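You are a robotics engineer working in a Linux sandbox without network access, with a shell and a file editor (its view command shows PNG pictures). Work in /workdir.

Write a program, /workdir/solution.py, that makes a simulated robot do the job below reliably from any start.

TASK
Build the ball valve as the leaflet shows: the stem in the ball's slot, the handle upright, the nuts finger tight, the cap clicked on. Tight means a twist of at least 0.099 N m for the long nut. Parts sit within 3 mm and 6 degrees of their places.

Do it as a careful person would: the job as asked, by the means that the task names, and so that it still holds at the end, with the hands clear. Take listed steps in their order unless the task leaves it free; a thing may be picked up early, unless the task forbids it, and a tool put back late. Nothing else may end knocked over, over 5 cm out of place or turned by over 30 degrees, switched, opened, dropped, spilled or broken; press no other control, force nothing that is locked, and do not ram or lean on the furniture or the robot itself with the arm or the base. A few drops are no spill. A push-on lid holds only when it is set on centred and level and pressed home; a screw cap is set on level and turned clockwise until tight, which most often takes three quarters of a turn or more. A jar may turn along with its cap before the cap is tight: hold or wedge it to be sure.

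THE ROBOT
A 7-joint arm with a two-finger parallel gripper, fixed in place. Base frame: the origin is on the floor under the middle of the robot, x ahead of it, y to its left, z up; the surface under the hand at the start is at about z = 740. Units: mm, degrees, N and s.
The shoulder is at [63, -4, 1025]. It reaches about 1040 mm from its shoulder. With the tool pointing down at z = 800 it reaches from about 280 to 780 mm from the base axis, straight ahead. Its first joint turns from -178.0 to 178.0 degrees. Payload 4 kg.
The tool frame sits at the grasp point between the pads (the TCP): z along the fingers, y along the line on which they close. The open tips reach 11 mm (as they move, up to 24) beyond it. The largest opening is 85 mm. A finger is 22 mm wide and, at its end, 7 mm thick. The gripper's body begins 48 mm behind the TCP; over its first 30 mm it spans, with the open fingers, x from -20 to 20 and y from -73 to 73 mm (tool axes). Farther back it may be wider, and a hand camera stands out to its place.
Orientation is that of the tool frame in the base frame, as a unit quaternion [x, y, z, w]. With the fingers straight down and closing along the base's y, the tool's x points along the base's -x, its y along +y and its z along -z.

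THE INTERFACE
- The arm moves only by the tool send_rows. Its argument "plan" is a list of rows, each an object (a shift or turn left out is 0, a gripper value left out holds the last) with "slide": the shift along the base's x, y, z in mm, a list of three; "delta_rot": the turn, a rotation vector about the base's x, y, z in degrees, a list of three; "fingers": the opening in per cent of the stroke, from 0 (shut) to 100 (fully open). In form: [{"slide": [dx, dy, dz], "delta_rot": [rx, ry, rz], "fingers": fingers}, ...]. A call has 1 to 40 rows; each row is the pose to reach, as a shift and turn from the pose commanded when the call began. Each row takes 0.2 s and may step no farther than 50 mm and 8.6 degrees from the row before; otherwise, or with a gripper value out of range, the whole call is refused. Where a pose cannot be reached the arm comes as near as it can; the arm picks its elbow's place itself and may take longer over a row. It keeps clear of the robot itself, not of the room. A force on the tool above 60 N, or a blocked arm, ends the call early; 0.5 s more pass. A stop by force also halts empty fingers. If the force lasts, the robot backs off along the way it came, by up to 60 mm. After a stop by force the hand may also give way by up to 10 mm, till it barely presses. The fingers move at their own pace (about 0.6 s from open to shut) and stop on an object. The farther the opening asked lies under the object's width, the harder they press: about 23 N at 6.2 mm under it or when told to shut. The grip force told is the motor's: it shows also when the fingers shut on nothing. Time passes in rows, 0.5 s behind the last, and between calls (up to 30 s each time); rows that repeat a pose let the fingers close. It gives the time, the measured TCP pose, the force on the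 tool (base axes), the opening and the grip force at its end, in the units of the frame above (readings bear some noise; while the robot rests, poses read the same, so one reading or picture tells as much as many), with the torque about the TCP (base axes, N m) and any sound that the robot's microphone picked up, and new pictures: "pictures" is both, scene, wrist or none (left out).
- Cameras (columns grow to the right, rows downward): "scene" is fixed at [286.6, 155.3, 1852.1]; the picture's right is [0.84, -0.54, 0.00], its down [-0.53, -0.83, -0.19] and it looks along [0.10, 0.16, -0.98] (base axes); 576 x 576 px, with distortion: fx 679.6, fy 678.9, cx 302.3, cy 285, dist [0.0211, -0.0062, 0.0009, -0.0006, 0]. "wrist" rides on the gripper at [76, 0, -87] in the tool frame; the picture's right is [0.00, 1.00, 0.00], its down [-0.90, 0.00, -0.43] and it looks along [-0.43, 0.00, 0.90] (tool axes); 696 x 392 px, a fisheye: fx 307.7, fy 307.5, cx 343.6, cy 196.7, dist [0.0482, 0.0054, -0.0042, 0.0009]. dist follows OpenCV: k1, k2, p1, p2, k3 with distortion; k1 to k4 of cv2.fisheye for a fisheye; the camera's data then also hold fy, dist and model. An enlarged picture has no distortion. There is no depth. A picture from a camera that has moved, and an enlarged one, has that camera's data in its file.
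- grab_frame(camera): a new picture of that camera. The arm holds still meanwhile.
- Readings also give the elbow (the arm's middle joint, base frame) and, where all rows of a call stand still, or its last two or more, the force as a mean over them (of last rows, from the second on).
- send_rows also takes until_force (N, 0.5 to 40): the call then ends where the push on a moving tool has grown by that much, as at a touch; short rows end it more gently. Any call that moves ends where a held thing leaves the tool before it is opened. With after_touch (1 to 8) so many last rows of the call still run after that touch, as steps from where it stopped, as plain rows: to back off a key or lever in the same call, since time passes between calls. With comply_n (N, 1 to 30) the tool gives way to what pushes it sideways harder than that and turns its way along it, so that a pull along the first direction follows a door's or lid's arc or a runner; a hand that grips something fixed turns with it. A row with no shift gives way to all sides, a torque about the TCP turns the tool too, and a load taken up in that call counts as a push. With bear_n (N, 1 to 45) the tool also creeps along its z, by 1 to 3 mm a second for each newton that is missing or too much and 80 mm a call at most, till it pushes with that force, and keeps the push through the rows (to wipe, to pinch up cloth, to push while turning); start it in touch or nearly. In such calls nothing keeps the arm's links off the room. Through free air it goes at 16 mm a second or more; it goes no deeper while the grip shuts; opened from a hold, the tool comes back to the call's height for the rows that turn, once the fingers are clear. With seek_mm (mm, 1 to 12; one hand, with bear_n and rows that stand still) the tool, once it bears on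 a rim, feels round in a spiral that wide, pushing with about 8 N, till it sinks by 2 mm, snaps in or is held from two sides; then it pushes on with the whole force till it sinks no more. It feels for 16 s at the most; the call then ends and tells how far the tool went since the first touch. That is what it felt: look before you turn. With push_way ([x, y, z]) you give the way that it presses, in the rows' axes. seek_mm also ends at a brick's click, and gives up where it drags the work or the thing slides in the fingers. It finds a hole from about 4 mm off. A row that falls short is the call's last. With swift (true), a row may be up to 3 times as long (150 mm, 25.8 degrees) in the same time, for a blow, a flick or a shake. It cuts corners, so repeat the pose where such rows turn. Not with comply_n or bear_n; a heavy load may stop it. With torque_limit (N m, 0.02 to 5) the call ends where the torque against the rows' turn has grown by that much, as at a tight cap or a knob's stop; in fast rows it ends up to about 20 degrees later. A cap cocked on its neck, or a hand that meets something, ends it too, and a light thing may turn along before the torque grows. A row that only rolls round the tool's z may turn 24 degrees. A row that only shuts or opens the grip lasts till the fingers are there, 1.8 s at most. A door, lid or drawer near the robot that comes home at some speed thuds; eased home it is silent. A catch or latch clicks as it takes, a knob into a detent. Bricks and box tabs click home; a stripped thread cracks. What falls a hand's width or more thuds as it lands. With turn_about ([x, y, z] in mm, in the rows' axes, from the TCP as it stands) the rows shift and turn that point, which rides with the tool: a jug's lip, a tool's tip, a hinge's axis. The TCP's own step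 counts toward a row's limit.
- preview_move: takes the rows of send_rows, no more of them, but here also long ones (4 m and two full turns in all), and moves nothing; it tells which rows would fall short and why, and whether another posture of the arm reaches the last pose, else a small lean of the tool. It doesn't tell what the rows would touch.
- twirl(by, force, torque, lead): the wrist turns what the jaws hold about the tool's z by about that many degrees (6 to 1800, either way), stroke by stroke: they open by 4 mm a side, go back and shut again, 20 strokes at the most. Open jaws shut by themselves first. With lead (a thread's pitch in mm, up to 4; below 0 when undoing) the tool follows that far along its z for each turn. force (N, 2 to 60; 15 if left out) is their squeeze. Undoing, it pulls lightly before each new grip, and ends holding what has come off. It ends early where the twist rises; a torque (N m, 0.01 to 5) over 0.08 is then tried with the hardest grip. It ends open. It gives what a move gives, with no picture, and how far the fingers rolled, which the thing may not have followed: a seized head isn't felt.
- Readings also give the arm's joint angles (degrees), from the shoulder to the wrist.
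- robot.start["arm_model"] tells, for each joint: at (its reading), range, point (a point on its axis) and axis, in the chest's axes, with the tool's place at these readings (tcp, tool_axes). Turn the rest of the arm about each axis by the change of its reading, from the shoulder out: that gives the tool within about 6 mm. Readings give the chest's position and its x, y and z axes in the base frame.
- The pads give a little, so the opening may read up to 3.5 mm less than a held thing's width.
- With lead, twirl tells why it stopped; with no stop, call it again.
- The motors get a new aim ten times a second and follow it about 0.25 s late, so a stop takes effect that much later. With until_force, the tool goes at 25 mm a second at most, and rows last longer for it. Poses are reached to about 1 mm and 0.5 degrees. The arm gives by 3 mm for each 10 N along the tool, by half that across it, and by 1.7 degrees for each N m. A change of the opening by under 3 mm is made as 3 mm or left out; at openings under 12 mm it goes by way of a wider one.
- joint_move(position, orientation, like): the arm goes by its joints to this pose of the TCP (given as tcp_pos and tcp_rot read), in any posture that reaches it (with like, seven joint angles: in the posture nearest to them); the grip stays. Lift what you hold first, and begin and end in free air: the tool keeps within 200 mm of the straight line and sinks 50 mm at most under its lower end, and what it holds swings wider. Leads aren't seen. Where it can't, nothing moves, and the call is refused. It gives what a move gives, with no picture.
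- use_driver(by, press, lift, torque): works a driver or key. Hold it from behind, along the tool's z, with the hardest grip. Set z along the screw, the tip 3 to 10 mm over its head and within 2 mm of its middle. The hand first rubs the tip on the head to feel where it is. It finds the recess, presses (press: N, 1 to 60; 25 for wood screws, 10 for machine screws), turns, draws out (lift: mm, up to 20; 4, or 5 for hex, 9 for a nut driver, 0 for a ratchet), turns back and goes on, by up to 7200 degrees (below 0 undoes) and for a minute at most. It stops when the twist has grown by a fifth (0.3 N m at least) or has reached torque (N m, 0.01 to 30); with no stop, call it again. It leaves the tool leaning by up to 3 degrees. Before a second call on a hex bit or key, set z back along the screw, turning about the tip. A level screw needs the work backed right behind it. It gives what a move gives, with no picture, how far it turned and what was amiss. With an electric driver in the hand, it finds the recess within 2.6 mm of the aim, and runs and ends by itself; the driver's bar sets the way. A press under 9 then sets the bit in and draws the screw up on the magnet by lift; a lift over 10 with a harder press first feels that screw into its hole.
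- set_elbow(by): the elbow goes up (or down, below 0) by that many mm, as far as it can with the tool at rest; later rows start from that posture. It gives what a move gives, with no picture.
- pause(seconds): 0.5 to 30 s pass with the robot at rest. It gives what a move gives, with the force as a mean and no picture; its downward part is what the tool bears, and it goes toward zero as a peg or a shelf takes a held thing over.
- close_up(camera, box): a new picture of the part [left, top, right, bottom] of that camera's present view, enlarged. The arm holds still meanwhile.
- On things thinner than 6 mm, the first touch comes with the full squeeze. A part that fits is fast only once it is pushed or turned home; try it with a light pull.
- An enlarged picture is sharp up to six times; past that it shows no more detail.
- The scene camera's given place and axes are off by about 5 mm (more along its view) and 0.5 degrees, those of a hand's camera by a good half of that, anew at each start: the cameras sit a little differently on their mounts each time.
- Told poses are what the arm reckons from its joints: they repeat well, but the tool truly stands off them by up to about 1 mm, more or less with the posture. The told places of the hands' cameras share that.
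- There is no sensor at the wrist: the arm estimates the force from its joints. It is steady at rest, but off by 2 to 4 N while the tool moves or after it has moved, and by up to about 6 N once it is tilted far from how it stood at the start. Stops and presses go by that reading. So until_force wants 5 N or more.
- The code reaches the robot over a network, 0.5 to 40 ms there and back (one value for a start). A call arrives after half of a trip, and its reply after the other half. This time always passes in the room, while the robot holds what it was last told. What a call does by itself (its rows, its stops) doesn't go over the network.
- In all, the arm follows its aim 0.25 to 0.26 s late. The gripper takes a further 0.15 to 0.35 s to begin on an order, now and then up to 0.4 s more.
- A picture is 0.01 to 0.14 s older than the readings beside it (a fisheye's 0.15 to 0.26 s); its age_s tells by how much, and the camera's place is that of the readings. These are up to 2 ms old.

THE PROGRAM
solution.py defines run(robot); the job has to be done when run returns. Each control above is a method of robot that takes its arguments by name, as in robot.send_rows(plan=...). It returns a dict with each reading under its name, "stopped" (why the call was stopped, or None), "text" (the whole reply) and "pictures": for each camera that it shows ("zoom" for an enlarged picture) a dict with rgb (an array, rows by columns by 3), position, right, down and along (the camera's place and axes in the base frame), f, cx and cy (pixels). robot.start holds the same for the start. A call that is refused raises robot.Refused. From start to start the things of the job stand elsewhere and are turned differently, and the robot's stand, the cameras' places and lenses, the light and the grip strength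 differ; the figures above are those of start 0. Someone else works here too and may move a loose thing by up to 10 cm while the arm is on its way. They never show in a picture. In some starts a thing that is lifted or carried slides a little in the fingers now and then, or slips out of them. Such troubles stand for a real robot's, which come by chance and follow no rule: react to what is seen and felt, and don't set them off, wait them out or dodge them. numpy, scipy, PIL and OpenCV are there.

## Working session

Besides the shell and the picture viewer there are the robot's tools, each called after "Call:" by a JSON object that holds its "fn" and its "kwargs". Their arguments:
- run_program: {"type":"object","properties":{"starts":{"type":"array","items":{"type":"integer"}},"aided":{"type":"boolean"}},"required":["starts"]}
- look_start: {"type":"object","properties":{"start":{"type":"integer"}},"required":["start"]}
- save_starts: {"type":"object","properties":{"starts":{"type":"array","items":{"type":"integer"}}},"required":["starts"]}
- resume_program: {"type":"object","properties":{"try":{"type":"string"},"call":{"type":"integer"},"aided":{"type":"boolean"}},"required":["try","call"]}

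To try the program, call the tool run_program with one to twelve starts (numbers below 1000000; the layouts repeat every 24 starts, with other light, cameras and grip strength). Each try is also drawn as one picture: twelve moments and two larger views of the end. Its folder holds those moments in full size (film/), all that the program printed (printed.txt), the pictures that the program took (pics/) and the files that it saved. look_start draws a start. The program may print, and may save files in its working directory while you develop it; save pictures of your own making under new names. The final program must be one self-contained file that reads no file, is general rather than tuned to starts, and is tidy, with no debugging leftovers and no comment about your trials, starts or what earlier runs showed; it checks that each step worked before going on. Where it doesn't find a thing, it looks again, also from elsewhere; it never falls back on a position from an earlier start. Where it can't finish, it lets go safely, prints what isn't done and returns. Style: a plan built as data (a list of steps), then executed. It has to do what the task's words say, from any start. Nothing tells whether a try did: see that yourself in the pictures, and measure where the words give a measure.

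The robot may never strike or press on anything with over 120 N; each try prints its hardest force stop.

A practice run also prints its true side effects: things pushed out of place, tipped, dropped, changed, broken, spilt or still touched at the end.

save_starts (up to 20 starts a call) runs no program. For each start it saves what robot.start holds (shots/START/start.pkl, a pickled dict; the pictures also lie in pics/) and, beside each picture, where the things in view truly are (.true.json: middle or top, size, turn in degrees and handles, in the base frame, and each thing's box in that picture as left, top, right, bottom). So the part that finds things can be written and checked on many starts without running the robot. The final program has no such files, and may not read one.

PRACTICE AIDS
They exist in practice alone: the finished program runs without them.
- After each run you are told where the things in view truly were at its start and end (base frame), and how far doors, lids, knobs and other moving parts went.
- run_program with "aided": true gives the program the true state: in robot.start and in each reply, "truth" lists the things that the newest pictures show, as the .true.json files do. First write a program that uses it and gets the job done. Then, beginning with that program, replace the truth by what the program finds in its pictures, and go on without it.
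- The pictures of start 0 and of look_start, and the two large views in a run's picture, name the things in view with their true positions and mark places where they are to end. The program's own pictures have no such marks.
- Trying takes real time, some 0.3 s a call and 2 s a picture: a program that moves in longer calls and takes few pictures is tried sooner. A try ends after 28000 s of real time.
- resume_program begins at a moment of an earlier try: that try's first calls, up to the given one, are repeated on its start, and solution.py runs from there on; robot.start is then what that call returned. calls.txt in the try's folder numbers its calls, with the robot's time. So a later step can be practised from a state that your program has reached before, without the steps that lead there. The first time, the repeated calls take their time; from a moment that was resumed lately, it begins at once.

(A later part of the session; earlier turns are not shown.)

```bash
cd /workdir; cat dev/src/a_geom.py dev/src/b_models.py
```

```text
from collections import Counter, namedtuple
from functools import cached_property, lru_cache
from itertools import product

import cv2
import numpy as np
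from scipy.optimize import least_squares
from scipy.spatial import cKDTree
from scipy.spatial.transform import Rotation

# ---------------------------------------------------------------- poses (4 x 4, mm, degrees)


def shift(x=0.0, y=0.0, z=0.0):
    T = np.eye(4)
    T[:3, 3] = x, y, z
    return T


def turn(x=0.0, y=0.0, z=0.0):
    """The pose that turns by this rotation vector."""
    T = np.eye(4)
    T[:3, :3] = cv2.Rodrigues(np.radians([float(x), y, z]))[0]
    return T


def inv(T):
    return np.linalg.inv(T)


def apply(T, points):
    return np.asarray(points, float) @ T[:3, :3].T + T[:3, 3]


def rotvec(T):
    return Rotation.from_matrix(T[:3, :3]).as_rotvec(degrees=True)


def placed(T, position):
    """The same orientation at another position."""
    T = T.copy()
    T[:3, 3] = position
    return T


def norm(v):
    return np.linalg.norm(v, axis=-1)


def unit(v):
    return v / (norm(v)[..., None] + 1e-12)


def wrap(angle, period=360.0):
    return (angle + period / 2) % period - period / 2


def heading(v):
    return np.degrees(np.arctan2(v[1], v[0]))


def angle_between(a, b):
    return np.degrees(np.arccos(np.clip(unit(np.asarray(a, float)) @ unit(np.asarray(b, float)), -1, 1)))


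def alike(A, B, mm, degrees):
    return norm((A - B)[:3, 3]) < mm and norm(rotvec(A @ inv(B))) < degrees


# ---------------------------------------------------------------- shapes


def outline(sides, half_x, half_y=None, corner=None):
    """A convex outline as its sides' directions and distances; a rounded rectangle with `corner`."""
    a = np.arange(sides) * 2 * np.pi / sides
    normals = np.stack([np.cos(a), np.sin(a)], 1)
    if half_y is None:
        return normals, np.full(sides, float(half_x))
    corner = corner or 0.0
    return normals, np.abs(normals) @ [half_x - corner, half_y - corner] + corner


ROUND = outline(36, 0)
SIGHT = np.r_[0.8, 1.5, 2.5, 4:70:3, 70:130:6, 130:500:20]     # where a line of sight is probed


class Solid:
    """An outline swept along z and grown by the profile's (z, offset) pairs; a hole takes stuff away."""

    def __init__(self, shape, profile, at=None, hole=False):
        self.normals, self.reach = shape
        self.profile = np.array(profile, float)
        self.at = np.eye(4) if at is None else at
        self.back = inv(self.at)
        self.hole = hole

    def contains(self, points, grow):
        p = apply(self.back, points)
        z, offset = self.profile.T
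        beyond, grow = (1, -grow) if self.hole else (grow, grow)
        inside = (p[:, 2] > z[0] - beyond) & (p[:, 2] < z[-1] + beyond)
        p = p[inside]
        out = np.hypot(p[:, 0], p[:, 1]) if self.normals is ROUND[0] else (self.normals @ p[:, :2].T - self.reach[:, None]).max(0)
        inside[inside] = out < np.interp(p[:, 2], z, offset) + grow
        return inside

    def edges(self, spacing):
        """Points on the facets' edges, each with its direction and the normals of its two faces."""
        n, after = self.normals, np.roll(self.normals, -1, 0)
        z, offset = self.profile.T
        corner = np.linalg.inv(np.stack([n, after], 1))
        reach = np.stack([self.reach, np.roll(self.reach, -1)], 1)
        xy = np.einsum('kab,ikb->ika', corner, reach + offset[:, None, None])
        v = np.dstack([xy, np.broadcast_to(z[:, None], xy.shape[:2])])
        side = np.dstack([np.diff(z)[:, None, None] * n, np.repeat(-np.diff(offset)[:, None], len(n), 1)])
        side = unit(side) * (-1 if self.hole else 1)
        cap = np.tile([0.0, 0.0, 1.0], (1, len(n), 1))
        faces = np.concatenate([-cap, side, cap])
        rings = np.roll(v, 1, 1), v, faces[:-1], faces[1:]
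        ribs = v[:-1], v[1:], side, np.roll(side, -1, 1)
        a, b, n1, n2 = (np.concatenate([r.reshape(-1, 3), m.reshape(-1, 3)]) for r, m in zip(rings, ribs))
        count = np.maximum(np.round(norm(b - a) / spacing), norm(b - a) > 0.2 * spacing).astype(int)
        k = np.repeat(np.arange(len(a)), count)
        share = (np.arange(len(k)) - np.repeat(np.cumsum(count) - count, count) + 0.5) / count[k]
        R = self.at[:3, :3].T
        return apply(self.at, a[k] + (b - a)[k] * share[:, None]), unit(b - a)[k] @ R, n1[k] @ R, n2[k] @ R


def slab(shape, z0, z1, grow=0.0, bevel=0.0, at=None, hole=False):
    """A straight solid whose two rims are bevelled."""
    rim = grow + (bevel if hole else -bevel)
    profile = [(z0, rim), (z0 + bevel, grow), (z1 - bevel, grow), (z1, rim)] if bevel else [(z0, grow), (z1, grow)]
    return Solid(shape, profile, at, hole)


def box(x0, x1, y0, y1, z0, z1, bevel=0.0, hole=False):
    return slab(outline(4, (x1 - x0) / 2, (y1 - y0) / 2), z0, z1, 0, bevel, shift((x0 + x1) / 2, (y0 + y1) / 2), hole)


class Model:
    """A thing's shape, with the edges that a camera may see of it."""

    def __init__(self, solids, spacing=1.0):
        self.solids = solids
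        parts = [s.edges(spacing) for s in solids]
        stuff = np.concatenate([p[0] for p, s in zip(parts, solids) if not s.hole])
        self.low, self.high = stuff.min(0) - 0.5, stuff.max(0) + 0.5
        keep = np.concatenate([~self.contains(p[0], -0.25) & self.contains(p[0], 0.25) for p in parts])
        self.points, self.tangents, self.n1, self.n2 = (np.concatenate(c)[keep] for c in zip(*parts))
        self.crease = (self.n1 * self.n2).sum(1) < 0.88
        self.middle = (self.low + self.high) / 2
        self.radius = norm(self.points - self.middle).max()

    @cached_property
    def core(self):
        """Points spread through the thing's stuff."""
        points = np.random.default_rng(0).uniform(self.low, self.high, (20000, 3))
        return points[self.contains(points, -0.3)][:1500]

    def contains(self, points, grow=0.0):
        near = ((points > self.low - grow) & (points < self.high + grow)).all(-1)
        points = points[near]
        inside = np.zeros(len(points), bool)
        for s in self.solids if len(points) else ():
            inside = inside & ~s.contains(points, grow) if s.hole else inside | s.contains(points, grow)
        near[near] = inside
        return near

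    def blocks(self, points, eye, grow):
        """Which of these points the thing hides from the eye; both are in the thing's frame."""
        sight = unit(eye - points)
        along = ((self.middle - points) * sight).sum(1)
        near = np.flatnonzero(norm(points - self.middle + sight * np.maximum(along, 0)[:, None]) < self.radius + 1)
        steps = SIGHT[SIGHT < min(along.max(initial=0) + self.radius, norm(eye - points).min(initial=1e3) - 15)]
        hidden = np.zeros(len(points), bool)
        if len(near):
            hidden[near] = self.contains(points[near, None] + sight[near, None] * steps[:, None], grow).any(1)
        return hidden

    def visible(self, T, eye, screens=()):
        """Indices and weights of the edge points that the eye sees."""
        own = apply(inv(T), eye)
        a, b = (((own - self.points) * n).sum(1) > 0 for n in (self.n1, self.n2))
        k = np.flatnonzero((a != b) | (a & b & self.crease))
        k = k[~self.blocks(self.points[k], own, -0.2)]
        k = k[~screened(apply(T, self.points[k]), eye, screens)]
        return k, np.where(a[k] != b[k], 1.0, 0.5)


def touching(model, T, other, pose, margin):
    """Whether two shapes come within the margin of each other."""
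    if norm(apply(T, model.middle) - apply(pose, other.middle)) > model.radius + other.radius + margin:
        return False
    relative = inv(pose) @ T
    return other.contains(apply(relative, model.points), margin).any() or model.contains(apply(inv(relative), other.points), margin).any()


def screened(points, eye, screens):
    """Which points lie behind one of the screens, each a model and its pose."""
    hidden = np.zeros(len(points), bool)
    for model, pose in screens:
        hidden[~hidden] = model.blocks(apply(inv(pose), points[~hidden]), apply(inv(pose), eye), 0.3)
    return hidden


# ---------------------------------------------------------------- the things (z along each part's axis)

STUDS = [(-29.0, 29.0), (29.0, 29.0), (-29.0, -29.0), (29.0, -29.0)]
FRONTWARD = turn(x=90)     # lays a part's z toward the front of the fixture, and its y upright
FIXTURE = Model([
    slab(outline(16, 76, 58, 6.4), 0, 9.6, 0, 0.6),
    slab(outline(16, 40, 40, 12), 28.9, 37.8, 0, 0.8),
    *[Solid(ROUND, [(37, 3.74), (92, 3.74), (92.2, 3.95), (108.7, 3.95), (111, 2.95)], shift(x, y)) for x, y in STUDS],
    *[slab(ROUND, 9, 10.5, 7.24, at=shift(x, y)) for x in (-65.1, 65.1) for y in (-47.1, 47.1)],
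    *[box(x - 18, x + 18, -16, 16, 9, 28.1) for x in (-34, 34)],
    Solid(ROUND, [(37, 24.6), (42.9, 24.6), (43.9, 23.6)]),
    Solid(ROUND, [(20, 12.33), (39.84, 12.33), (39.85, 21.25), (42.9, 21.25), (43.9, 22.25)], hole=True),
], 2.0)
SEAL = Model([slab(ROUND, -1.35, 1.35, 29.45), slab(ROUND, -1.35, 1.35, 24.93, hole=True)], 2.0)
SEAT = Model([slab(ROUND, -5.45, 5.45, 20.9, 0.5),
              Solid(ROUND, [(-5.45, 12.35), (1.5, 12.35), (1.51, 13.5), (5.45, 17.9)], hole=True)], 1.5)
SEAT.crease &= abs(norm(SEAT.points[:, :2]) - 15.7) > 3     # the white cup's own edges hardly show
LATITUDES = np.linspace(-1, 1, 13) * np.arcsin(15.8 / 20.7)
BALL = Model([Solid(ROUND, 20.7 * np.stack([np.sin(LATITUDES), np.cos(LATITUDES)], 1)),
              slab(ROUND, -15.8, 15.8, 12.4, hole=True), box(-4, 4, -25, -16.6, -16, 16, hole=True)], 1.5)
BODY = Model([
    slab(ROUND, -21.8, 21.8, 29.8),
    *[slab(ROUND, 14, 23.8, 8.2, 0.5, shift(x, y)) for x, y in STUDS],
    *[slab(outline(4, 5.6, 8.2), 14, 23.8, 0, 0.5, turn(z=45 + 90 * k) @ shift(35.4)) for k in range(4)],
    slab(ROUND, 20, 46, 12.45, 0.7, FRONTWARD),
    slab(ROUND, -21.8, 21.8, 24.9, 1, hole=True),
    slab(ROUND, 20, 46, 6.4, 0.8, FRONTWARD, hole=True),
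    *[slab(ROUND, 14, 23.8, 4.55, 0.5, shift(x, y), hole=True) for x, y in STUDS],
], 1.5)
END = Model([
    slab(ROUND, -14.7, -8, 24.6), slab(outline(16, 40, 40, 12), -8.5, 0.4, 0, 0.8), slab(ROUND, -1, 14.7, 18.9, 0.8),
    slab(ROUND, -14.7, 14.7, 13.85, 0.6, hole=True),
    *[slab(ROUND, -8.5, 0.4, 4.4, 0.5, shift(x, y), hole=True) for x, y in STUDS],
], 1.5)
STEM = Model([
    Solid(outline(4, 3.4, 4.65), [(-28.1, -1.2), (-26.6, 0), (-22.3, 0)]),
    Solid(ROUND, [(-22.3, 5.3), (-21.6, 6.02), (11.2, 6.02)]),
    Solid(outline(4, 4.28), [(11.2, 0), (18.35, 0), (19.65, -1)]),
    Solid(ROUND, [(19.65, 2.9), (27.3, 2.9), (28.1, 2.1)]),
], 0.7)
RING = Model([slab(ROUND, -5.07, 5.07, 11, 0.5), slab(ROUND, -5.07, 5.07, 6.37, 0.8, hole=True)], 0.8)
HANDLE = Model([slab(outline(8, 9.2, 34.65, 1.5), -4.1, 4.1, 0, 0.8), slab(outline(4, 4.54), -4.1, 4.1, 0, 1, hole=True)])
CAP = Model([Solid(outline(6, 8), [(-7.45, -0.6), (-6.85, 0), (1.15, 0), (1.85, -0.7), (2.55, 0), (6.65, 0), (7.45, -0.8)], turn(z=30)),
             Solid(ROUND, [(-7.45, 4.05), (-6.65, 3.25), (1.5, 3.25)], hole=True)], 0.7)
WASHER = Model([slab(ROUND, -1, 1, 8.7, 0.3), slab(ROUND, -1, 1, 4.35, 0.5, hole=True)], 0.7)
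NUT = Model([slab(outline(6, 6.5), -12, 12, 0, 0.7, turn(z=30)), slab(ROUND, -12, 12, 4.4, 0.9, hole=True)], 0.7)
WASHER_RIBS = (160, 210, 260, 310)
TRAYS = [Model([slab(outline(16, a, b, 5), 0, 6, at=shift(x, y)), *[box(u - c, u + c, v - d, v + d, 5, top) for u, v, c, d, top in ribs]], 3.0)
         for x, y, a, b, ribs in [      # in the fixture's frame: middle, half sizes, and the same with the top for each rib
             (-215, 60, 77.5, 37.5, [(u, 60, 2.8, 34, 14) for u in (-269, -241, -189, -161)]),
             (235, 40, 105, 52, [(u, 64.5, 4, 18.5, 14) for u in WASHER_RIBS]),
             (235, -100, 105, 42, [(148.5, -100, 1.5, 14, 9), (165.5, -100, 1.5, 14, 9), (198.3, -100, 1.5, 8, 9),
                                   (219.7, -100, 1.5, 8, 9), (261, -100, 13, 8.7, 29)])]]
LEAFLET = Model([slab((unit(np.array([(265.0, 53.0), (-265.0, 140.0), (0.0, -1.0)])), np.array([189.3, 0.0, 0.0])),
                      -210, 210, at=turn(z=90) @ turn(x=90))], 10.0)      # from the middle of its foot


# A way to pinch a part: along the x of `frame`, where it is `width` wide, with the fingertips `sink` under that frame.
# The fingers aim deeper by `dip`, so that they bear on the ground; a `shaky` hold is only good for a short way.
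Hold = namedtuple('Hold', 'frame width sink cost dip shaky', defaults=[0.0, 0.7, False])


class Kind:
    """A sort of part. `lies` are the ways it may rest, the first `usual` of them as it is laid out; `fold` turns about its
    axis look alike, and so do its ends if it is `two_way`; `mixups` are poses that a first look may not tell from the
    true one; `least` is the merit that a close look must reach; a `thin` part jumps out of a hard grip."""

    def __init__(self, name, model, paint, lies, holds=(), fold=1, two_way=False, usual=1, mixups=(), least=0.4, yaw_step=10.0, thin=False):
        self.name, self.model, self.paint, self.holds = name, model, paint, holds
        self.fold, self.mixups, self.least, self.yaw_step, self.thin = fold, mixups, least, yaw_step, thin
        self.twins = [turn(z=360 * k / fold) @ turn(y=flip) for flip in (0, 180)[:1 + two_way] for k in range(fold)]
        self.rests = [shift(z=-apply(R, model.points)[:, 2].min()) @ R for R in lies]
        self.usual = self.rests[:usual]

    def yaws(self, rest):
        """The headings that tell apart the ways to lie in this rest."""
        alike = [rotvec(rest @ S @ inv(rest)) for S in self.twins]
        return np.arange(0, min([360] + [abs(r[2]) for r in alike if norm(r[:2]) < 1 < abs(r[2])]) - 1, self.yaw_step)

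    def nearest(self, T, goal):
        """Of the poses that look like T, the one that is turned least from the goal."""
        return max((T @ S for S in self.twins), key=lambda U: (U[:3, :3] * goal[:3, :3]).sum())

    def upward(self, T, rest):
        """Where the side of a part at T points that is on top in this rest."""
        return max(((T @ S)[:3, :3] @ rest[2, :3] for S in self.twins), key=lambda axis: axis[2])


UPRIGHT, UPTURNED = np.eye(4), turn(x=180)
ANY = 36
BASE = Kind('fixture', FIXTURE, 'blue', [UPRIGHT], fold=2)
KINDS = {kind.name: kind for kind in [      # in the order of the search: what is found hides what only looks like a later kind
    Kind('body', BODY, 'steel', [UPRIGHT, UPTURNED],
         [Hold(shift(), 59.6, 2), Hold(shift(z=14), 59.6, 6, 2), Hold(shift(0, -8.1, 8) @ turn(z=90), 75.8, 6, 3)], least=0.35),
    Kind('end', END, 'steel', [UPRIGHT, UPTURNED], [Hold(shift(z=7.5) @ turn(z=a), 37.8, 5.2, a / 30) for a in (0, 15, 75)], 4),
    Kind('seat', SEAT, 'steel', [UPRIGHT, UPTURNED], [Hold(shift(), 41.8, 0)], ANY, usual=2, mixups=[UPTURNED]),
    Kind('seal', SEAL, 'teal', [UPRIGHT], [Hold(shift(25.9), 7, 3), Hold(shift(25.9), 7, 1.35, 2, 3)], ANY, True, thin=True),
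    Kind('ball', BALL, 'steel', [UPRIGHT], [Hold(turn(z=a), 41.4, 6, abs(a) / 30) for a in range(-75, 91, 15)],
         two_way=True, least=0.17, yaw_step=360),
    Kind('stem', STEM, 'steel', [FRONTWARD], [Hold(shift(z=15) @ turn(z=a), 12, 2.5, 0, 2) for a in range(-80, 91, 10)]
         + [Hold(turn(y=90), 56.2, 4, 2)], 2, mixups=[turn(z=a) for a in range(30, 180, 30)]),
    Kind('handle', HANDLE, 'red', [FRONTWARD, UPRIGHT, turn(y=90)],
         [Hold(shift(z=7.5), 18.4, 6.7), Hold(shift(), 18.4, 3.7, 1), Hold(turn(z=90), 69.3, 6, 2)], 2, True),
    Kind('ring', RING, 'brass', [FRONTWARD, UPRIGHT], [Hold(shift(z=7), 22, 7.5), Hold(shift(), 22, 4.6, 1)], ANY, True),
    Kind('washer', WASHER, 'steel', [UPRIGHT],
         [Hold(shift(y=y), 17.4, sink, y / 4 + 3 - sink / 2) for y in (0, 4) for sink in (5, 3.5)]
         + [Hold(shift(y=y), 17.4, 1.1, y / 4, 5, True) for y in (0, 4, 7)], ANY, True, thin=True),
    Kind('nut', NUT, 'steel', [FRONTWARD, UPRIGHT],
         [Hold(turn(z=90), 13, -2), Hold(shift(z=5), 15, 5.5, 1), Hold(turn(y=90), 24, 4, 3)], 6, True),
    Kind('cap', CAP, 'black', [FRONTWARD, UPRIGHT, UPTURNED],
         [Hold(shift(z=5), 18.5, 6), Hold(turn(z=90), 16, 5, 1), Hold(turn(y=90), 14.9, 5, 3)], 6, mixups=[UPTURNED], least=0.3),
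]}
```

```bash
cd /workdir; cat dev/src/c_view.py
```

```text
# ---------------------------------------------------------------- pictures


# Each paint's tint (red against green, blue against green, lightness; all as logarithms) and its scatter.
PAINTS = {
    'table': ((-0.20, -0.17, 4.75), (0.04, 0.035, 0.40)),
    'tray': ((0.00, 0.03, 4.52), (0.03, 0.03, 0.15)),
    'steel': ((-0.01, -0.05, 5.00), (0.08, 0.06, 0.50)),
    'black': ((0.02, 0.01, 3.80), (0.04, 0.04, 0.30)),
    'teal': ((-0.46, -0.14, 4.85), (0.10, 0.06, 0.40)),
    'brass': ((0.20, -0.70, 4.70), (0.12, 0.22, 0.50)),
    'red': ((0.95, -0.08, 4.60), (0.28, 0.12, 0.50)),
    'blue': ((-0.23, 0.25, 4.55), (0.10, 0.11, 0.40)),
}


def tint(rgb):
    c = np.log(rgb + 4)
    return np.stack([c[..., 0] - c[..., 1], c[..., 2] - c[..., 1], c.mean(-1)], -1)


class View:
    """A picture with its camera; `mount` corrects the camera's told pose, and `hand` is the gripper's shape and pose."""

    def __init__(self, picture, mount=np.eye(4), hand=()):
        self.data, self.hand = picture, list(hand)
        self.rgb = picture['rgb'].astype(np.float32)
        told = np.eye(4)
        told[:3] = np.stack([picture[k] for k in ('right', 'down', 'along', 'position')], 1)
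        told[:3, :3] = Rotation.from_matrix(told[:3, :3]).as_matrix()
        self.told = told
        self.pose = told @ mount

    @property
    def eye(self):
        return self.pose[:3, 3]

    def project(self, points, pose=None):
        p, d = apply(inv(self.pose if pose is None else pose), points), self.data
        x, y, z = p[..., 0], p[..., 1], p[..., 2]
        if d.get('model') == 'fisheye':
            r = np.hypot(x, y) + 1e-9
            t = np.arctan2(r, z)
            scale = t * np.polyval([*d['dist'][::-1], 1], t * t) / r
            u, v = x * scale, y * scale
        else:
            u, v = x / np.maximum(z, 1), y / np.maximum(z, 1)
            if 'dist' in d:
                k1, k2, p1, p2, k3 = d['dist']
                r2 = np.minimum(u * u + v * v, 1)
                scale = 1 + r2 * (k1 + r2 * (k2 + r2 * k3))
                u, v = (u * scale + 2 * p1 * u * v + p2 * (r2 + 2 * u * u),
                        v * scale + 2 * p2 * u * v + p1 * (r2 + 2 * v * v))
        return np.stack([d['cx'] + d['f'] * u, d['cy'] + d.get('fy', d['f']) * v], -1)

    def shows(self, uv, margin=3):
        h, w = self.rgb.shape[:2]
        return (uv[..., 0] > margin) & (uv[..., 0] < w - 1 - margin) & (uv[..., 1] > margin) & (uv[..., 1] < h - 1 - margin)

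    def scale(self, point):
        """Pixels per mm at this point."""
        return self.data['f'] / max(apply(inv(self.pose), point)[2], 1)

    @cached_property
    def tone(self):
        """The picture, smoothed, with its dark tones spread."""
        return cv2.GaussianBlur(np.sqrt(self.rgb + 10) * 20, (0, 0), 1.0)

    @cached_property
    def cast(self):
        """How the picture's colours are off, going by the table and the trays in it."""
        t = tint(cv2.resize(self.rgb, (100, 100), interpolation=cv2.INTER_AREA)).reshape(-1, 3)
        off = np.concatenate([t - PAINTS['table'][0], (t - PAINTS['tray'][0])[::3]])
        cast = np.zeros(3)
        for width in (0.1, 0.08, 0.06, 0.05, 0.04, 0.03):
            weight = np.exp(-0.5 * (((off - cast) / [width, width, 4 * width]) ** 2).sum(1))
            cast = weight @ off / (weight.sum() + 1)
        return cast

    def paint(self, name, rgb):
        """How likely these colours of the picture are this paint and no other."""
        t = tint(rgb) - self.cast
        odds = {k: np.exp(-0.5 * (((t - mean) / scatter) ** 2).sum(-1)) / np.prod(scatter) for k, (mean, scatter) in PAINTS.items()}
        return (odds[name] / (sum(odds.values()) + 1)).astype(np.float32)

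    def coat(self, kind, T, screens=()):
        """What share of the thing is in sight, and how far that share has the thing's paint."""
        points = apply(T, kind.model.core[:300])
        uv = self.project(points)
        uv = uv[self.shows(uv) & ~screened(points, self.eye, [*screens, *self.hand])]
        return len(uv) / len(points), self.paint(kind.paint, sample(self.rgb, uv)).mean() if len(uv) else 0.0

    def plan(self, middle, half, scale):
        """The picture as from straight above: `half` mm round `middle` and at its height, `scale` pixels to a mm."""
        n = int(half * scale)
        steps = np.arange(-n, n + 1) / scale
        uv = self.project(middle + np.dstack([*np.meshgrid(steps, -steps), np.zeros((len(steps),) * 2)]))
        smooth = cv2.GaussianBlur(self.rgb, (0, 0), max(0.4 * self.scale(middle) / scale, 0.3))
        x, y, z = (self.eye - middle) * scale
        plan = View({'rgb': sample(smooth, uv), 'position': self.eye, 'right': (1, 0, 0), 'down': (0, -1, 0), 'along': (0, 0, -1),
                     'f': z, 'cx': n + x, 'cy': n - y})
        return plan, self.shows(uv)

    def trace(self, model, T, screens=()):
        """The model's visible edge points, their places and normals in the picture, and their weights."""
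        k, weight = model.visible(T, self.eye, screens)
        points = model.points[k]
        uv = self.project(apply(T, points))
        along = self.project(apply(T, points + 0.1 * model.tangents[k])) - uv
        weight = weight * np.minimum(norm(along) / (0.1 * self.scale(T[:3, 3])), 1)
        seen = self.shows(uv)
        return points[seen], uv[seen], unit(along[seen])[:, ::-1] * [1, -1], weight[seen]

    def nearest_edge(self, uv, normal, reach):
        """How far along each normal the best edge lies (pixels), and how distinct it is (0 to 1)."""
        n = int(np.ceil(reach)) + 2
        steps = np.arange(-n, n + 1.0)
        line = uv[:, None] + normal[:, None] * steps[:, None]
        side = normal[:, None, ::-1] * [1.5, -1.5]
        left, middle, right = (sample(self.tone, line + k * side) for k in (-1, 0, 1))
        across = norm(np.gradient(left + middle + right, axis=1)) / 3
        power = np.maximum(across - norm(left - right) / 3, 0)
        peak = np.zeros_like(power, bool)
        peak[:, 1:-1] = (across[:, 1:-1] >= across[:, :-2]) & (across[:, 1:-1] > across[:, 2:])
        merit = peak * power / (power + 8) * np.exp(-(steps / reach) ** 2)
        best = np.clip(merit.argmax(1), 1, 2 * n - 1)
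        rows = np.arange(len(uv))
        a, b, c = (across[rows, best + k] for k in (-1, 0, 1))
        fine = np.clip(0.5 * (a - c) / np.minimum(a - 2 * b + c, -1e-6), -0.5, 0.5)
        found = power[rows, best] * peak[rows, best]
        return steps[best] + fine, found ** 2 / (found ** 2 + 9)


def sample(image, uv):
    flat = uv.reshape(-1, uv.shape[-2], 2).astype(np.float32)
    out = cv2.remap(image, flat, None, cv2.INTER_LINEAR, borderMode=cv2.BORDER_REPLICATE)
    return out.reshape(uv.shape[:-1] + image.shape[2:])


def grain(rgb):
    """The edges' doubled direction at each pixel, longer where they are more distinct."""
    gx, gy = (cv2.Sobel(np.sqrt(rgb + 10) * 20, cv2.CV_32F, a, 1 - a, scale=0.125) for a in (1, 0))
    xx, yy, xy = (gx * gx).sum(2), (gy * gy).sum(2), (gx * gy).sum(2)
    return cv2.GaussianBlur(np.dstack([xx - yy, 2 * xy]) / (xx + yy + 60)[..., None], (0, 0), 0.8)


def stencil(plan, model, T, size):
    """What the model looks like in a plan view: its edges' doubled direction, and its silhouette against its surround."""
    _, uv, normal, weight = plan.trace(model, T)
    corner = len(plan.rgb) // 2 - size
    out = np.zeros((2 * size + 1, 2 * size + 1, 3), np.float32)
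    u, v = np.clip(np.round(uv).astype(int) - corner, 0, 2 * size).T
    nx, ny = normal.T
    np.add.at(out, (v, u), np.stack([nx * nx - ny * ny, 2 * nx * ny, 0 * nx], 1) * weight[:, None] / (weight.sum() + 1e-6))
    u, v = np.clip(np.round(plan.project(apply(T, model.core))).astype(int) - corner, 0, 2 * size).T
    inside = np.zeros(out.shape[:2], np.uint8)
    inside[v, u] = 1
    inside = cv2.morphologyEx(inside, cv2.MORPH_CLOSE, np.ones((3, 3)))
    around = cv2.dilate(inside, np.ones((7, 7))) - cv2.dilate(inside, np.ones((3, 3)))
    out[..., 2] = 0.5 * (inside / inside.sum() - around / around.sum())
    return out


def search(kind, view, middle, half, rests):
    """The likeliest poses of a thing that rests within `half` mm of `middle`, a point on the ground."""
    scale = min(24 / kind.model.radius, 1.6)
    found = []
    for rest in rests:
        centre = middle + rest[:3, 3]
        level = apply(placed(rest, centre), kind.model.points[kind.model.visible(placed(rest, centre), view.eye)[0]])[:, 2].mean()
        stretch = (view.eye[2] - level) / (view.eye[2] - centre[2])
        size = int(kind.model.radius * scale * norm(view.eye - centre) / (view.eye[2] - centre[2])) + 5
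        origin = view.eye + (centre - view.eye) * stretch
        plan, shown = view.plan(origin, half + size / scale, scale)
        field = np.dstack([grain(plan.rgb), view.paint(kind.paint, plan.rgb)]) * shown[..., None]
        poses = [placed(turn(z=yaw) @ rest, centre) for yaw in kind.yaws(rest)]
        scores = np.stack([cv2.matchTemplate(field, stencil(plan, kind.model, T, size), cv2.TM_CCORR) for T in poses])
        best = scores.max(0)
        for v, u in np.argwhere((best >= cv2.dilate(best, np.ones((9, 9)))) & (best > 0.25)):
            away = (np.array([u, v]) - len(best) // 2) * [1, -1] / scale / stretch
            found.append((best[v, u], shift(*away) @ poses[scores[:, v, u].argmax()]))
    return sorted(found, key=lambda f: -f[0])[:40]


def fit(model, T, views, spread, reaches=(1.6, 0.9, 0.5), screens=(), axes=np.eye(4)):
    """Pull the model's edges onto the pictures' edges. `spread` is how unsure the pose is in its three
    shifts and three turns, along `axes`. Returns the pose and the share of edges that agree with it."""
    start, x = T, np.zeros(6)
    spread = np.maximum(np.array(spread, float), 1e-4)

    def moved(x):
        step = axes[:3, :3] @ x[:3], axes[:3, :3] @ x[3:]
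        return placed(turn(*step[1]) @ start, start[:3, 3] + step[0])

    agree = 0.0
    for reach in reaches:
        traces = [(view, view.trace(model, moved(x), [*screens, *view.hand])) for view in views]
        traces = [(view, t) for view, t in traces if len(t[0]) > 8]
        if not traces:
            return T, 0.0
        for _ in range(3):
            T = moved(x)
            nudged = [moved(x + 0.01 * e) for e in np.eye(6)]
            rows, gaps, weights, shares, fine = [], [], [], [], []
            for view, (points, _, normal, weight) in traces:
                scale = view.scale(T[:3, 3])
                uv = view.project(apply(T, points))
                gap, distinct = view.nearest_edge(uv, normal, max(reach * scale, 2))
                rows.append(np.stack([((view.project(apply(N, points)) - uv) * normal).sum(1) for N in nudged], 1) * 100 / scale)
                gaps.append(gap / scale)
                weights.append(weight * distinct)
                shares.append(weight)
                fine.append(np.full(len(gap), max(0.4, 1.2 / scale)))
            J, gap, weight, share, fine = (np.concatenate(c) for c in (rows, gaps, weights, shares, fine))
            step = np.zeros(6)
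            for _ in range(4):
                w = weight / (1 + ((gap - J @ step) / (0.4 * reach)) ** 2) * 600 / share.sum()
                step = np.linalg.solve(J.T @ (J * w[:, None]) + np.diag(spread ** -2), J.T @ (w * gap) - x / spread ** 2)
            x = x + step
            agree = (weight * np.exp(-((gap - J @ step) / fine) ** 2)).sum() / share.sum()
    return moved(x), agree


def merit(kind, T, views, agree, screens):
    """How well a fitted pose bears out: by its edges, by its paint, and by how much of it is in sight."""
    seen, paint = np.array([view.coat(kind, T, screens) for view in views]).T
    return agree * np.sqrt((seen * paint).sum() / (seen.sum() + 1e-6)) * min(1, seen.max() / 0.6)


def slot_in(view, T):
    """The ball's pose, turned to the darkest upright stripe on its near side; and how much darker than both flanks that is."""
    x, z = (a.ravel() for a in np.meshgrid([-1, 0, 1], np.linspace(-6, 9, 12)))
    stripes = [np.stack([u, -np.sqrt(20.7 ** 2 - u ** 2 - z ** 2), z], 1) for u in (3 * x, x - 5.5, x + 5.5)]
    ahead = heading(apply(inv(T), view.eye)) + 90
    poses = [T @ turn(z=ahead + yaw) for yaw in np.arange(-56, 57.0)]
    light = np.log(view.rgb.mean(2) + 4)
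    slot, left, right = (sample(light, view.project(np.stack([apply(U, stripe) for U in poses]))).mean(1) for stripe in stripes)
    best = (np.minimum(left, right) - slot).argmax()
    T, _ = fit(BALL, poses[best], [view], (0.5, 0.5, 0.01, 0.01, 0.01, 4), (0.9, 0.5))
    return T, min(left[best], right[best]) - slot[best]


def calibrate(views, fixture):
    """The hand camera's true mount and the fixture's pose, from pictures of the fixture; and how well they fit."""
    marks = np.array([(x, y, z) for x, y in STUDS for z in (38, 110)] + [(x, y, 10) for x in (-76, 76) for y in (-58, 58)])
    fits = [fit(FIXTURE, fixture, [view], (8, 8, 6, 0.5, 0.5, 3), (9, 6, 3.5, 2, 1, 0.5)) for view in views]
    seen = [view.project(apply(T, marks)) for view, (T, _) in zip(views, fits)]
    spreads = np.array([(2, 2, 3, 0.3, 0.3, 0.3), (20, 20, 10, 0.1, 0.1, 5)] + [(0.3, 0.3, 0.3, 0.04, 0.04, 0.04)] * len(views))

    def poses(x):
        return [shift(*p[:3]) @ turn(*p[3:]) for p in x.reshape(-1, 6)]

    def misfit(x):
        mount, moved, *wobbles = poses(x)
        gaps = [view.project(apply(fixture @ moved, marks), view.told @ mount @ wobble) - uv for view, wobble, uv in zip(views, wobbles, seen)]
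        return np.concatenate([x / spreads.ravel(), np.ravel(gaps) / 0.4])

    mount, moved, *_ = poses(least_squares(misfit, np.zeros(spreads.size)).x)
    return mount, fixture @ moved, min(agree for _, agree in fits)


def find_leaflet(views, fixture):
    """The leaflet's pose, from the patch behind the fixture where no picture shows bare table."""
    tables = [cv2.GaussianBlur(view.paint('table', view.rgb), (0, 0), 4) for view in views]

    def bare(poses, inset):
        edge = [(x, inset, 0) for x in np.linspace(-190, 190, 30)] + [(s * (210 - inset), y, 0) for s in (-1, 1) for y in range(25, 130, 8)]
        points = np.stack([apply(T, edge) for T in poses])
        places = [view.project(points) for view in views]
        return np.max([sample(table, uv) * view.shows(uv) for table, view, uv in zip(tables, views, places)], 0).mean(1)

    best, steps = fixture @ shift(0, 170), np.linspace(-1, 1, 17)
    for span, turned, inset in ((240, 20, 22), (40, 6, 7), (10, 2, 4)):
        poses = [best @ shift(span * a, span * b / 2) @ turn(z=turned * c) for a in steps for b in steps for c in steps[::2]]
        best = poses[(bare(poses, -inset) - 2 * bare(poses, inset)).argmax()]
    return best
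```

```bash
cd /workdir; cat dev/src/d_arm.py dev/src/e_world.py
```

```text
# ---------------------------------------------------------------- the arm

STROKE = 85.0
UP = np.array([0.0, 0.0, 1.0])


def hand(yaw, tilt=0.0, position=(0, 0, 0)):
    """The tool pointing down, its camera looking along `yaw`, its fingers leaning that way by `tilt`."""
    return shift(*position) @ turn(z=yaw) @ turn(y=180 - tilt)


def lean(T):
    """The rotation vector that tips the tool from straight down to where it points."""
    return unit(np.cross(-UP, T[:3, 2])) * angle_between(-UP, T[:3, 2])


def hand_yaw(T):
    return heading((turn(*-lean(T)) @ T)[:3, 1]) - 90


def fingertip(opening):
    """How far the fingertips reach beyond the TCP."""
    return np.sqrt(57.5 ** 2 - (opening / 2 - 5.6) ** 2) - 33.0


def pinching(point, yaw, tilt, sink, width):
    """The tool pose whose pads close on the point, with their lowest corner `sink` under it."""
    T, slope = hand(yaw, tilt), np.radians(abs(tilt))
    inward = np.clip(0.6 * sink / max(np.tan(slope), 1e-6), 4, 11)
    under = point - UP * (sink - inward * np.sin(slope))
    return placed(T, under - apply(T, [np.sign(tilt) * (11 - inward), 0, fingertip(width)]))


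@lru_cache(None)
def gripper(opening):
    """The hand's shape in the tool frame."""
    t, h = fingertip(opening), opening / 2
    finger = [(11, h, h + 7.5, t - 38, t), (8, h, h + 12, t - 38, t - 14), (14, h + 1, h + 30, t - 56, t - 35),
              (20, min(h + 1, 9), h + 14, -50, t - 39)]
    return Model([*[box(-x, x, *sorted((side * a, side * b)), z0, z1) for x, a, b, z0, z1 in finger for side in (-1, 1)],
                  box(-20, 20, -h - 14, h + 14, -98, -48), box(-14, 14, -0.45 * h - 56, 0.45 * h + 56, -102, -48),
                  box(-44, 44, -44, 44, -260, -97), box(-62, -36, -16, 16, -120, -76), box(40, 85, -46, 46, -160, -118),
                  slab(outline(4, 16), -32, 0, at=shift(76, 0, -87) @ turn(y=-25.5))], 4.0)


class Arm:
    """Moves the tool and takes the hand camera's pictures. `aim` is the pose last commanded."""

    def __init__(self, robot):
        self.robot = robot
        self.state = robot.start
        self.aim = self.pose
        self.mount, self.heard = np.eye(4), ''
        self.wide = robot.start['pictures']['wrist']
        self.camera = inv(self.pose) @ View(self.wide).told
        model = robot.start['arm_model']
        joints = robot.start['chest position'] + np.array([*model['point'], model['tcp']]) @ np.array(robot.start['chest axes'])
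        self.shoulder = np.r_[joints[0, :2], joints[1, 2]]
        self.upper, self.fore, self.hand = norm(np.diff(joints[1::2], axis=0))

    @property
    def pose(self):
        T = shift(*self.state['tcp_pos'])
        T[:3, :3] = Rotation.from_quat(self.state['tcp_rot']).as_matrix()
        return T

    @property
    def opening(self):
        return self.state['opening']

    @property
    def force(self):
        return np.array(self.state['wrist_force'])

    @property
    def shape(self):
        return gripper(int(np.clip(round(self.opening), 0, STROKE))), self.pose

    def wrist(self, T):
        """The wrist's middle, from the shoulder."""
        return T[:3, 3] - self.hand * T[:3, 2] - self.shoulder

    def elbow(self, T):
        """The highest place of the elbow, from the shoulder."""
        wrist = self.wrist(T)
        way, along = unit(wrist), (self.upper ** 2 - self.fore ** 2 + wrist @ wrist) / (2 * norm(wrist))
        return way * along + unit(UP - way * way[2]) * np.sqrt(max(self.upper ** 2 - along ** 2, 0))

    def within(self, T):
        """The pose, moved toward the robot or away from it as far as its reach demands."""
        wrist = self.wrist(T)
        out = np.clip(norm(wrist[:2]), 215, np.sqrt((self.upper + self.fore - 14) ** 2 - wrist[2] ** 2))
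        return shift(*unit(wrist[:2]) * out - wrist[:2]) @ T

    def reaches(self, T):
        """Whether the arm gets there with its wrist bent the usual way."""
        forearm, axis = unit(self.wrist(T) - self.elbow(T)), T[:3, 2]
        bend = np.cross(forearm, axis) @ unit(np.cross(UP, self.wrist(T)))
        return norm((self.within(T) - T)[:3, 3]) < 0.01 and angle_between(forearm, axis) < 108 and bend > 0.3

    def roll(self, T):
        """About the last joint's angle that this pose takes."""
        return wrap(180 + hand_yaw(T) - heading(self.wrist(T)))

    def swing(self, T):
        """The turn of the hand that leads to T without winding the last joint past its end."""
        now, joint = self.aim, self.state['joint angles'][6]
        wound = joint + wrap(self.roll(now) - joint)
        goal = min(self.roll(T) + np.array([-360, 0, 360]), key=lambda a: abs(a - wound) + 16 * max(abs(a) - 175, 0))
        return goal - wound + wrap(heading(self.wrist(T)) - heading(self.wrist(now)))

    def effort(self, T):
        """How awkward the pose is for the arm; about 1 is worth avoiding."""
        sideways = abs(T[:3, 2] @ unit(np.cross(UP, self.wrist(T))))
        return max(abs(self.roll(T)) - 140, 0) / 40 + abs(self.swing(T)) / 300 + 1.5 * sideways

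    @staticmethod
    def between(A, B, step=42.0, swing=None):
        """Poses from A to B, a row apart."""
        yaw, tipped, tipping, way = hand_yaw(A), lean(A), lean(B) - lean(A), B[:3, 3] - A[:3, 3]
        swing = wrap(hand_yaw(B) - yaw) if swing is None else swing + wrap(hand_yaw(B) - yaw - swing)
        n = int(max(1, np.ceil(norm(way) / step), np.ceil((abs(swing) + norm(tipping)) / 8)))
        return [placed(turn(*tipped + tipping * s) @ hand(yaw + swing * s), A[:3, 3] + way * s) for s in np.arange(1, n + 1) / n]

    def follow(self, poses, opening=None, **options):
        """Go through these poses. Returns why the arm stopped short, or None."""
        fingers = {} if opening is None else {'fingers': float(np.clip(opening / STROKE * 100, 0, 100))}
        while poses:
            turned = np.cumsum([norm(rotvec(b @ inv(a))) for a, b in zip([self.aim] + poses, poses)])
            n = min(40, int((turned < 170).sum()))
            plan = [{'slide': (T - self.aim)[:3, 3].tolist(), 'delta_rot': rotvec(T @ inv(self.aim)).tolist(), **fingers} for T in poses[:n]]
            self.state = self.robot.send_rows(plan=plan, **options)
            self.heard += self.state['text'].partition('heard:')[2].partition('\n')[0]
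            if self.state['stopped'] or 'out of reach' in self.state['text']:
                self.aim = self.pose
                return self.state['stopped'] or 'out of reach'
            self.aim, poses = poses[n - 1], poses[n:]
        return None

    def go(self, T, opening=None, step=42.0, **options):
        return self.follow(self.between(self.aim, T, step), opening, **options)

    def move(self, way, opening=None, step=42.0, **options):
        return self.go(shift(*way) @ self.aim, opening, step, **options)

    def grip(self, opening):
        self.follow([self.aim], opening)

    def pinch(self, width, thin):
        """Close on a part: first just up to it, so that the fingers do not strike it."""
        self.grip(width - 0.4)
        self.grip(width - 3.7 if thin else 0)

    def holds(self, width):
        return abs(self.opening - width + 0.5) < 3.5 and self.state['grip_force'] > 6

    def unwind(self):
        """Rise, and go by the joints to the arm's plain posture."""
        self.go(self.within(placed(self.pose, np.r_[self.pose[:2, 3], self.shoulder[2] + 60])))
        bearing = heading(self.pose[:3, 3] - self.shoulder)
        T = hand(bearing + 180, 0, self.shoulder + apply(turn(z=bearing), [420, 0, 80]))
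        self.state = self.robot.joint_move(position=T[:3, 3].tolist(), orientation=Rotation.from_matrix(T[:3, :3]).as_quat().tolist(),
                                           like=[float(bearing), 20, 0, 75, 0, 85, 0])
        self.aim = self.pose

    def push(self, way, force):
        """From a touch, push along `way` with this force; then ease off, staying where the push has led."""
        for _ in range(8):
            missing = force + self.force @ way
            if missing < 3 or self.move(way * min(missing / 2.6, 6), step=2):
                break
        self.move(way * min((self.pose - self.aim)[:3, 3] @ way, 0), step=5)

    def twirl(self, degrees, torque, lead):
        self.state = self.robot.twirl(by=degrees, force=15, torque=torque, lead=lead)
        self.aim = self.pose

    def rest_elbow(self):
        """In free air: bring the elbow back up, and the aim back to where the tool is."""
        low = self.shoulder[2] + self.elbow(self.pose)[2] - self.state['elbow'][2]
        if low > 15 and abs(self.roll(self.pose)) < 160:
            self.state = self.robot.set_elbow(by=float(low + 10))
        if norm((self.aim - self.pose)[:3, 3]) > 1.2 or norm(rotvec(self.aim @ inv(self.pose))) > 0.6:
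            self.aim = self.pose

    def look(self, point, half):
        """An enlarged picture of what lies within `half` mm of the point, once the arm has come to rest."""
        self.state = self.robot.pause(seconds=0.6)
        lens, pose = View(self.wide), self.pose @ self.camera
        u, v = lens.project(point, pose @ self.mount)
        height, width = lens.rgb.shape[:2]
        size = np.clip(half / norm(point - pose[:3, 3]) * self.wide['f'], width / 12, height / 2 - 1)
        u, v = np.clip(u, size, width - size), np.clip(v, size, height - size)
        reply = self.robot.close_up(camera='wrist', box=[float(c) for c in (u - size, v - size, u + size, v + size)])
        return View(reply['pictures']['zoom'], self.mount, [self.shape])

    def viewing(self, point, distance, yaw, tilt):
        """The tool pose that has the point on the camera's axis."""
        T = hand(yaw, tilt)
        return placed(T, point - apply(T @ self.camera, [0, 0, distance]))


# ---------------------------------------------------------------- what lies where

WORKTOP = (-560, 560, -252, 360)     # the part of the table, in the fixture's frame, where parts are sought and put
LEVELS = (0.0, 6.0, 9.6, 14.0)       # the table, a tray's floor, the fixture's plate, a tray's ribs


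class Thing:
    def __init__(self, kind, pose):
        self.kind, self.pose = kind, pose
        self.trouble = 0        # how often it could not be gripped

    @property
    def place(self):
        return self.pose[:3, 3]

    @property
    def shape(self):
        return self.kind.model, self.pose


class Bench:
    """What is known of the table: the fixture with what is built on it, the furniture and the loose parts."""

    def __init__(self, fixture):
        self.fixture, self.leaflet = fixture, fixture @ shift(0, 130)
        self.loose, self.built = [], []

    def screens(self, but=None):
        """The shapes that may hide a part, each with its pose."""
        return [(FIXTURE, self.fixture), (LEAFLET, self.leaflet), *[thing.shape for thing in self.built + self.loose if thing is not but]]

    def clear(self, model, T, margin, but=None):
        """Whether a shape keeps this far from the sides of everything, and does not sink into any top."""
        if apply(inv(self.fixture) @ T, model.points)[:, 2].min() < -0.4:
            return False
        shapes, T = self.screens(but) + [(tray, self.fixture) for tray in TRAYS], shift(z=margin + 0.5) @ T
        return not any(touching(model, T, other, pose, margin) for other, pose in shapes)

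    def ground(self, point):
        """The point on the table, a tray's floor or the fixture's plate under this one."""
        x, y, _ = apply(inv(self.fixture), point)
        floors = [(FIXTURE, 9.6)] + [(tray, 6.0) for tray in TRAYS]
        return apply(self.fixture, [x, y, max([0] + [z for model, z in floors if model.contains(np.array([[x, y, 3.0]]))[0]])])

    def vacant(self, kind, T, but=None):
        """Whether a part could be there for all that is known."""
        x, y, _ = apply(inv(self.fixture), T[:3, 3])
        points = apply(T, kind.model.core[:300])
        return (WORKTOP[0] < x < WORKTOP[1] and WORKTOP[2] < y < WORKTOP[3] and max(abs(x), abs(y)) > 20
                and all(model.contains(apply(inv(pose), points)).mean() < 0.06 for model, pose in self.screens(but)))

    def spot(self, kind, areas, rests, count=1, but=None):
        """The best matches for a kind, as (merit, pose); each area is a view, a middle and a half width."""
        found = [(score, T, view, middle) for view, middle, half in areas for score, T in search(kind, view, middle, half, rests)]
        tried = []
        for _, T, view, middle in sorted(found, key=lambda f: -f[0]):
            sight = view.eye - T[:3, 3]
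            T = shift(*sight * (self.ground(T[:3, 3])[2] - middle[2]) / sight[2]) @ T
            screens = self.screens(but)
            fresh = sum(norm(T[:3, 3] - U[:3, 3]) < 10 for _, U in tried) < 2 * len(rests)
            if fresh and self.vacant(kind, T, but) and view.coat(kind, T, screens)[0] > 0.4:
                T, agree = fit(kind.model, T, [view], (3, 3, 2, 1, 1, 8), (4, 2.5, 1.5, 0.9), screens)
                tried.append((merit(kind, T, [view], agree, screens), T))
                if len(tried) >= 2 * count * len(rests) + 2 * len(areas):
                    break
        best = []
        for score, T in sorted(tried, key=lambda f: -f[0]):
            if all(norm(T[:3, 3] - U[:3, 3]) > 10 for _, U in best):
                best.append((score, T))
        return best

    def measure(self, thing, views):
        """Fit a loose part to views from above and from the side: flat or leaning, either way round. Returns the merit."""
        kind, T, screens = thing.kind, thing.pose, self.screens(thing)
        sight = views[0].eye - thing.place
        starts = [shift(*sight * rise / sight[2]) @ T for rise in (0, 4, 8)]
        if kind.model.radius < 15:
            starts += [placed(turn(*tip) @ T, starts[1][:3, 3]) for tip in ((24, 0), (-24, 0), (0, 24), (0, -24))]
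        starts += [T @ other for other in kind.mixups]
        tried = [fit(kind.model, U, views, (3, 3, 3, 8, 8, 8), (3, 1.6, 0.9, 0.5), screens) for U in starts]
        T, agree = max(tried, key=lambda f: f[1])
        thing.pose = T
        for rest in kind.rests:
            axis = kind.upward(T, rest)
            height = apply(inv(self.fixture), T[:3, 3])[2] - rest[2, 3]
            level = min(LEVELS, key=lambda z: abs(z - height))
            if angle_between(axis, UP) < 5:
                U = placed(turn(*unit(np.cross(axis, UP)) * angle_between(axis, UP)) @ T, T[:3, 3])
                U = shift(z=level - height) @ U if abs(level - height) < 1.3 else U
                thing.pose, agree = fit(kind.model, U, views, (1, 1, 0.01, 0.01, 0.01, 3), (0.9, 0.5), screens)
        return merit(kind, thing.pose, views, agree, screens)

    def free_spots(self, near, shoulder):
        """Places on the bare table for a part to be put on, the handiest first."""
        grid = apply(self.fixture, [(x, y, 0) for x in range(-425, 426, 25) for y in range(-200, 126, 25)])
        shapes = self.screens() + [(tray, self.fixture) for tray in TRAYS]
        clutter = np.concatenate([apply(pose, model.points[::7]) for model, pose in shapes])
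        room = cKDTree(clutter[:, :2]).query(grid[:, :2])[0]
        out = norm((grid - shoulder)[:, :2])
        cost = np.maximum(70 - room, 0) / 10 + np.maximum(abs(out - 500) - 90, 0) / 30 + (norm(grid - near) + norm(grid - self.fixture[:3, 3])) / 300
        return [grid[k] for k in np.argsort(cost) if room[k] > 25 and abs(self.ground(grid[k])[2] - grid[k, 2]) < 1][:24:4]

    def perches(self, washer):
        """Places on the ribs of the washers' tray, the handiest first."""
        def cost(spot):
            room = min([norm(spot - thing.place) for thing in self.loose if thing is not washer] + [45])
            return norm(spot - washer.place) - 12 * room

        return sorted(apply(self.fixture, [(x, y, LEVELS[-1]) for x in WASHER_RIBS for y in (55, 65, 75)]), key=cost)
```

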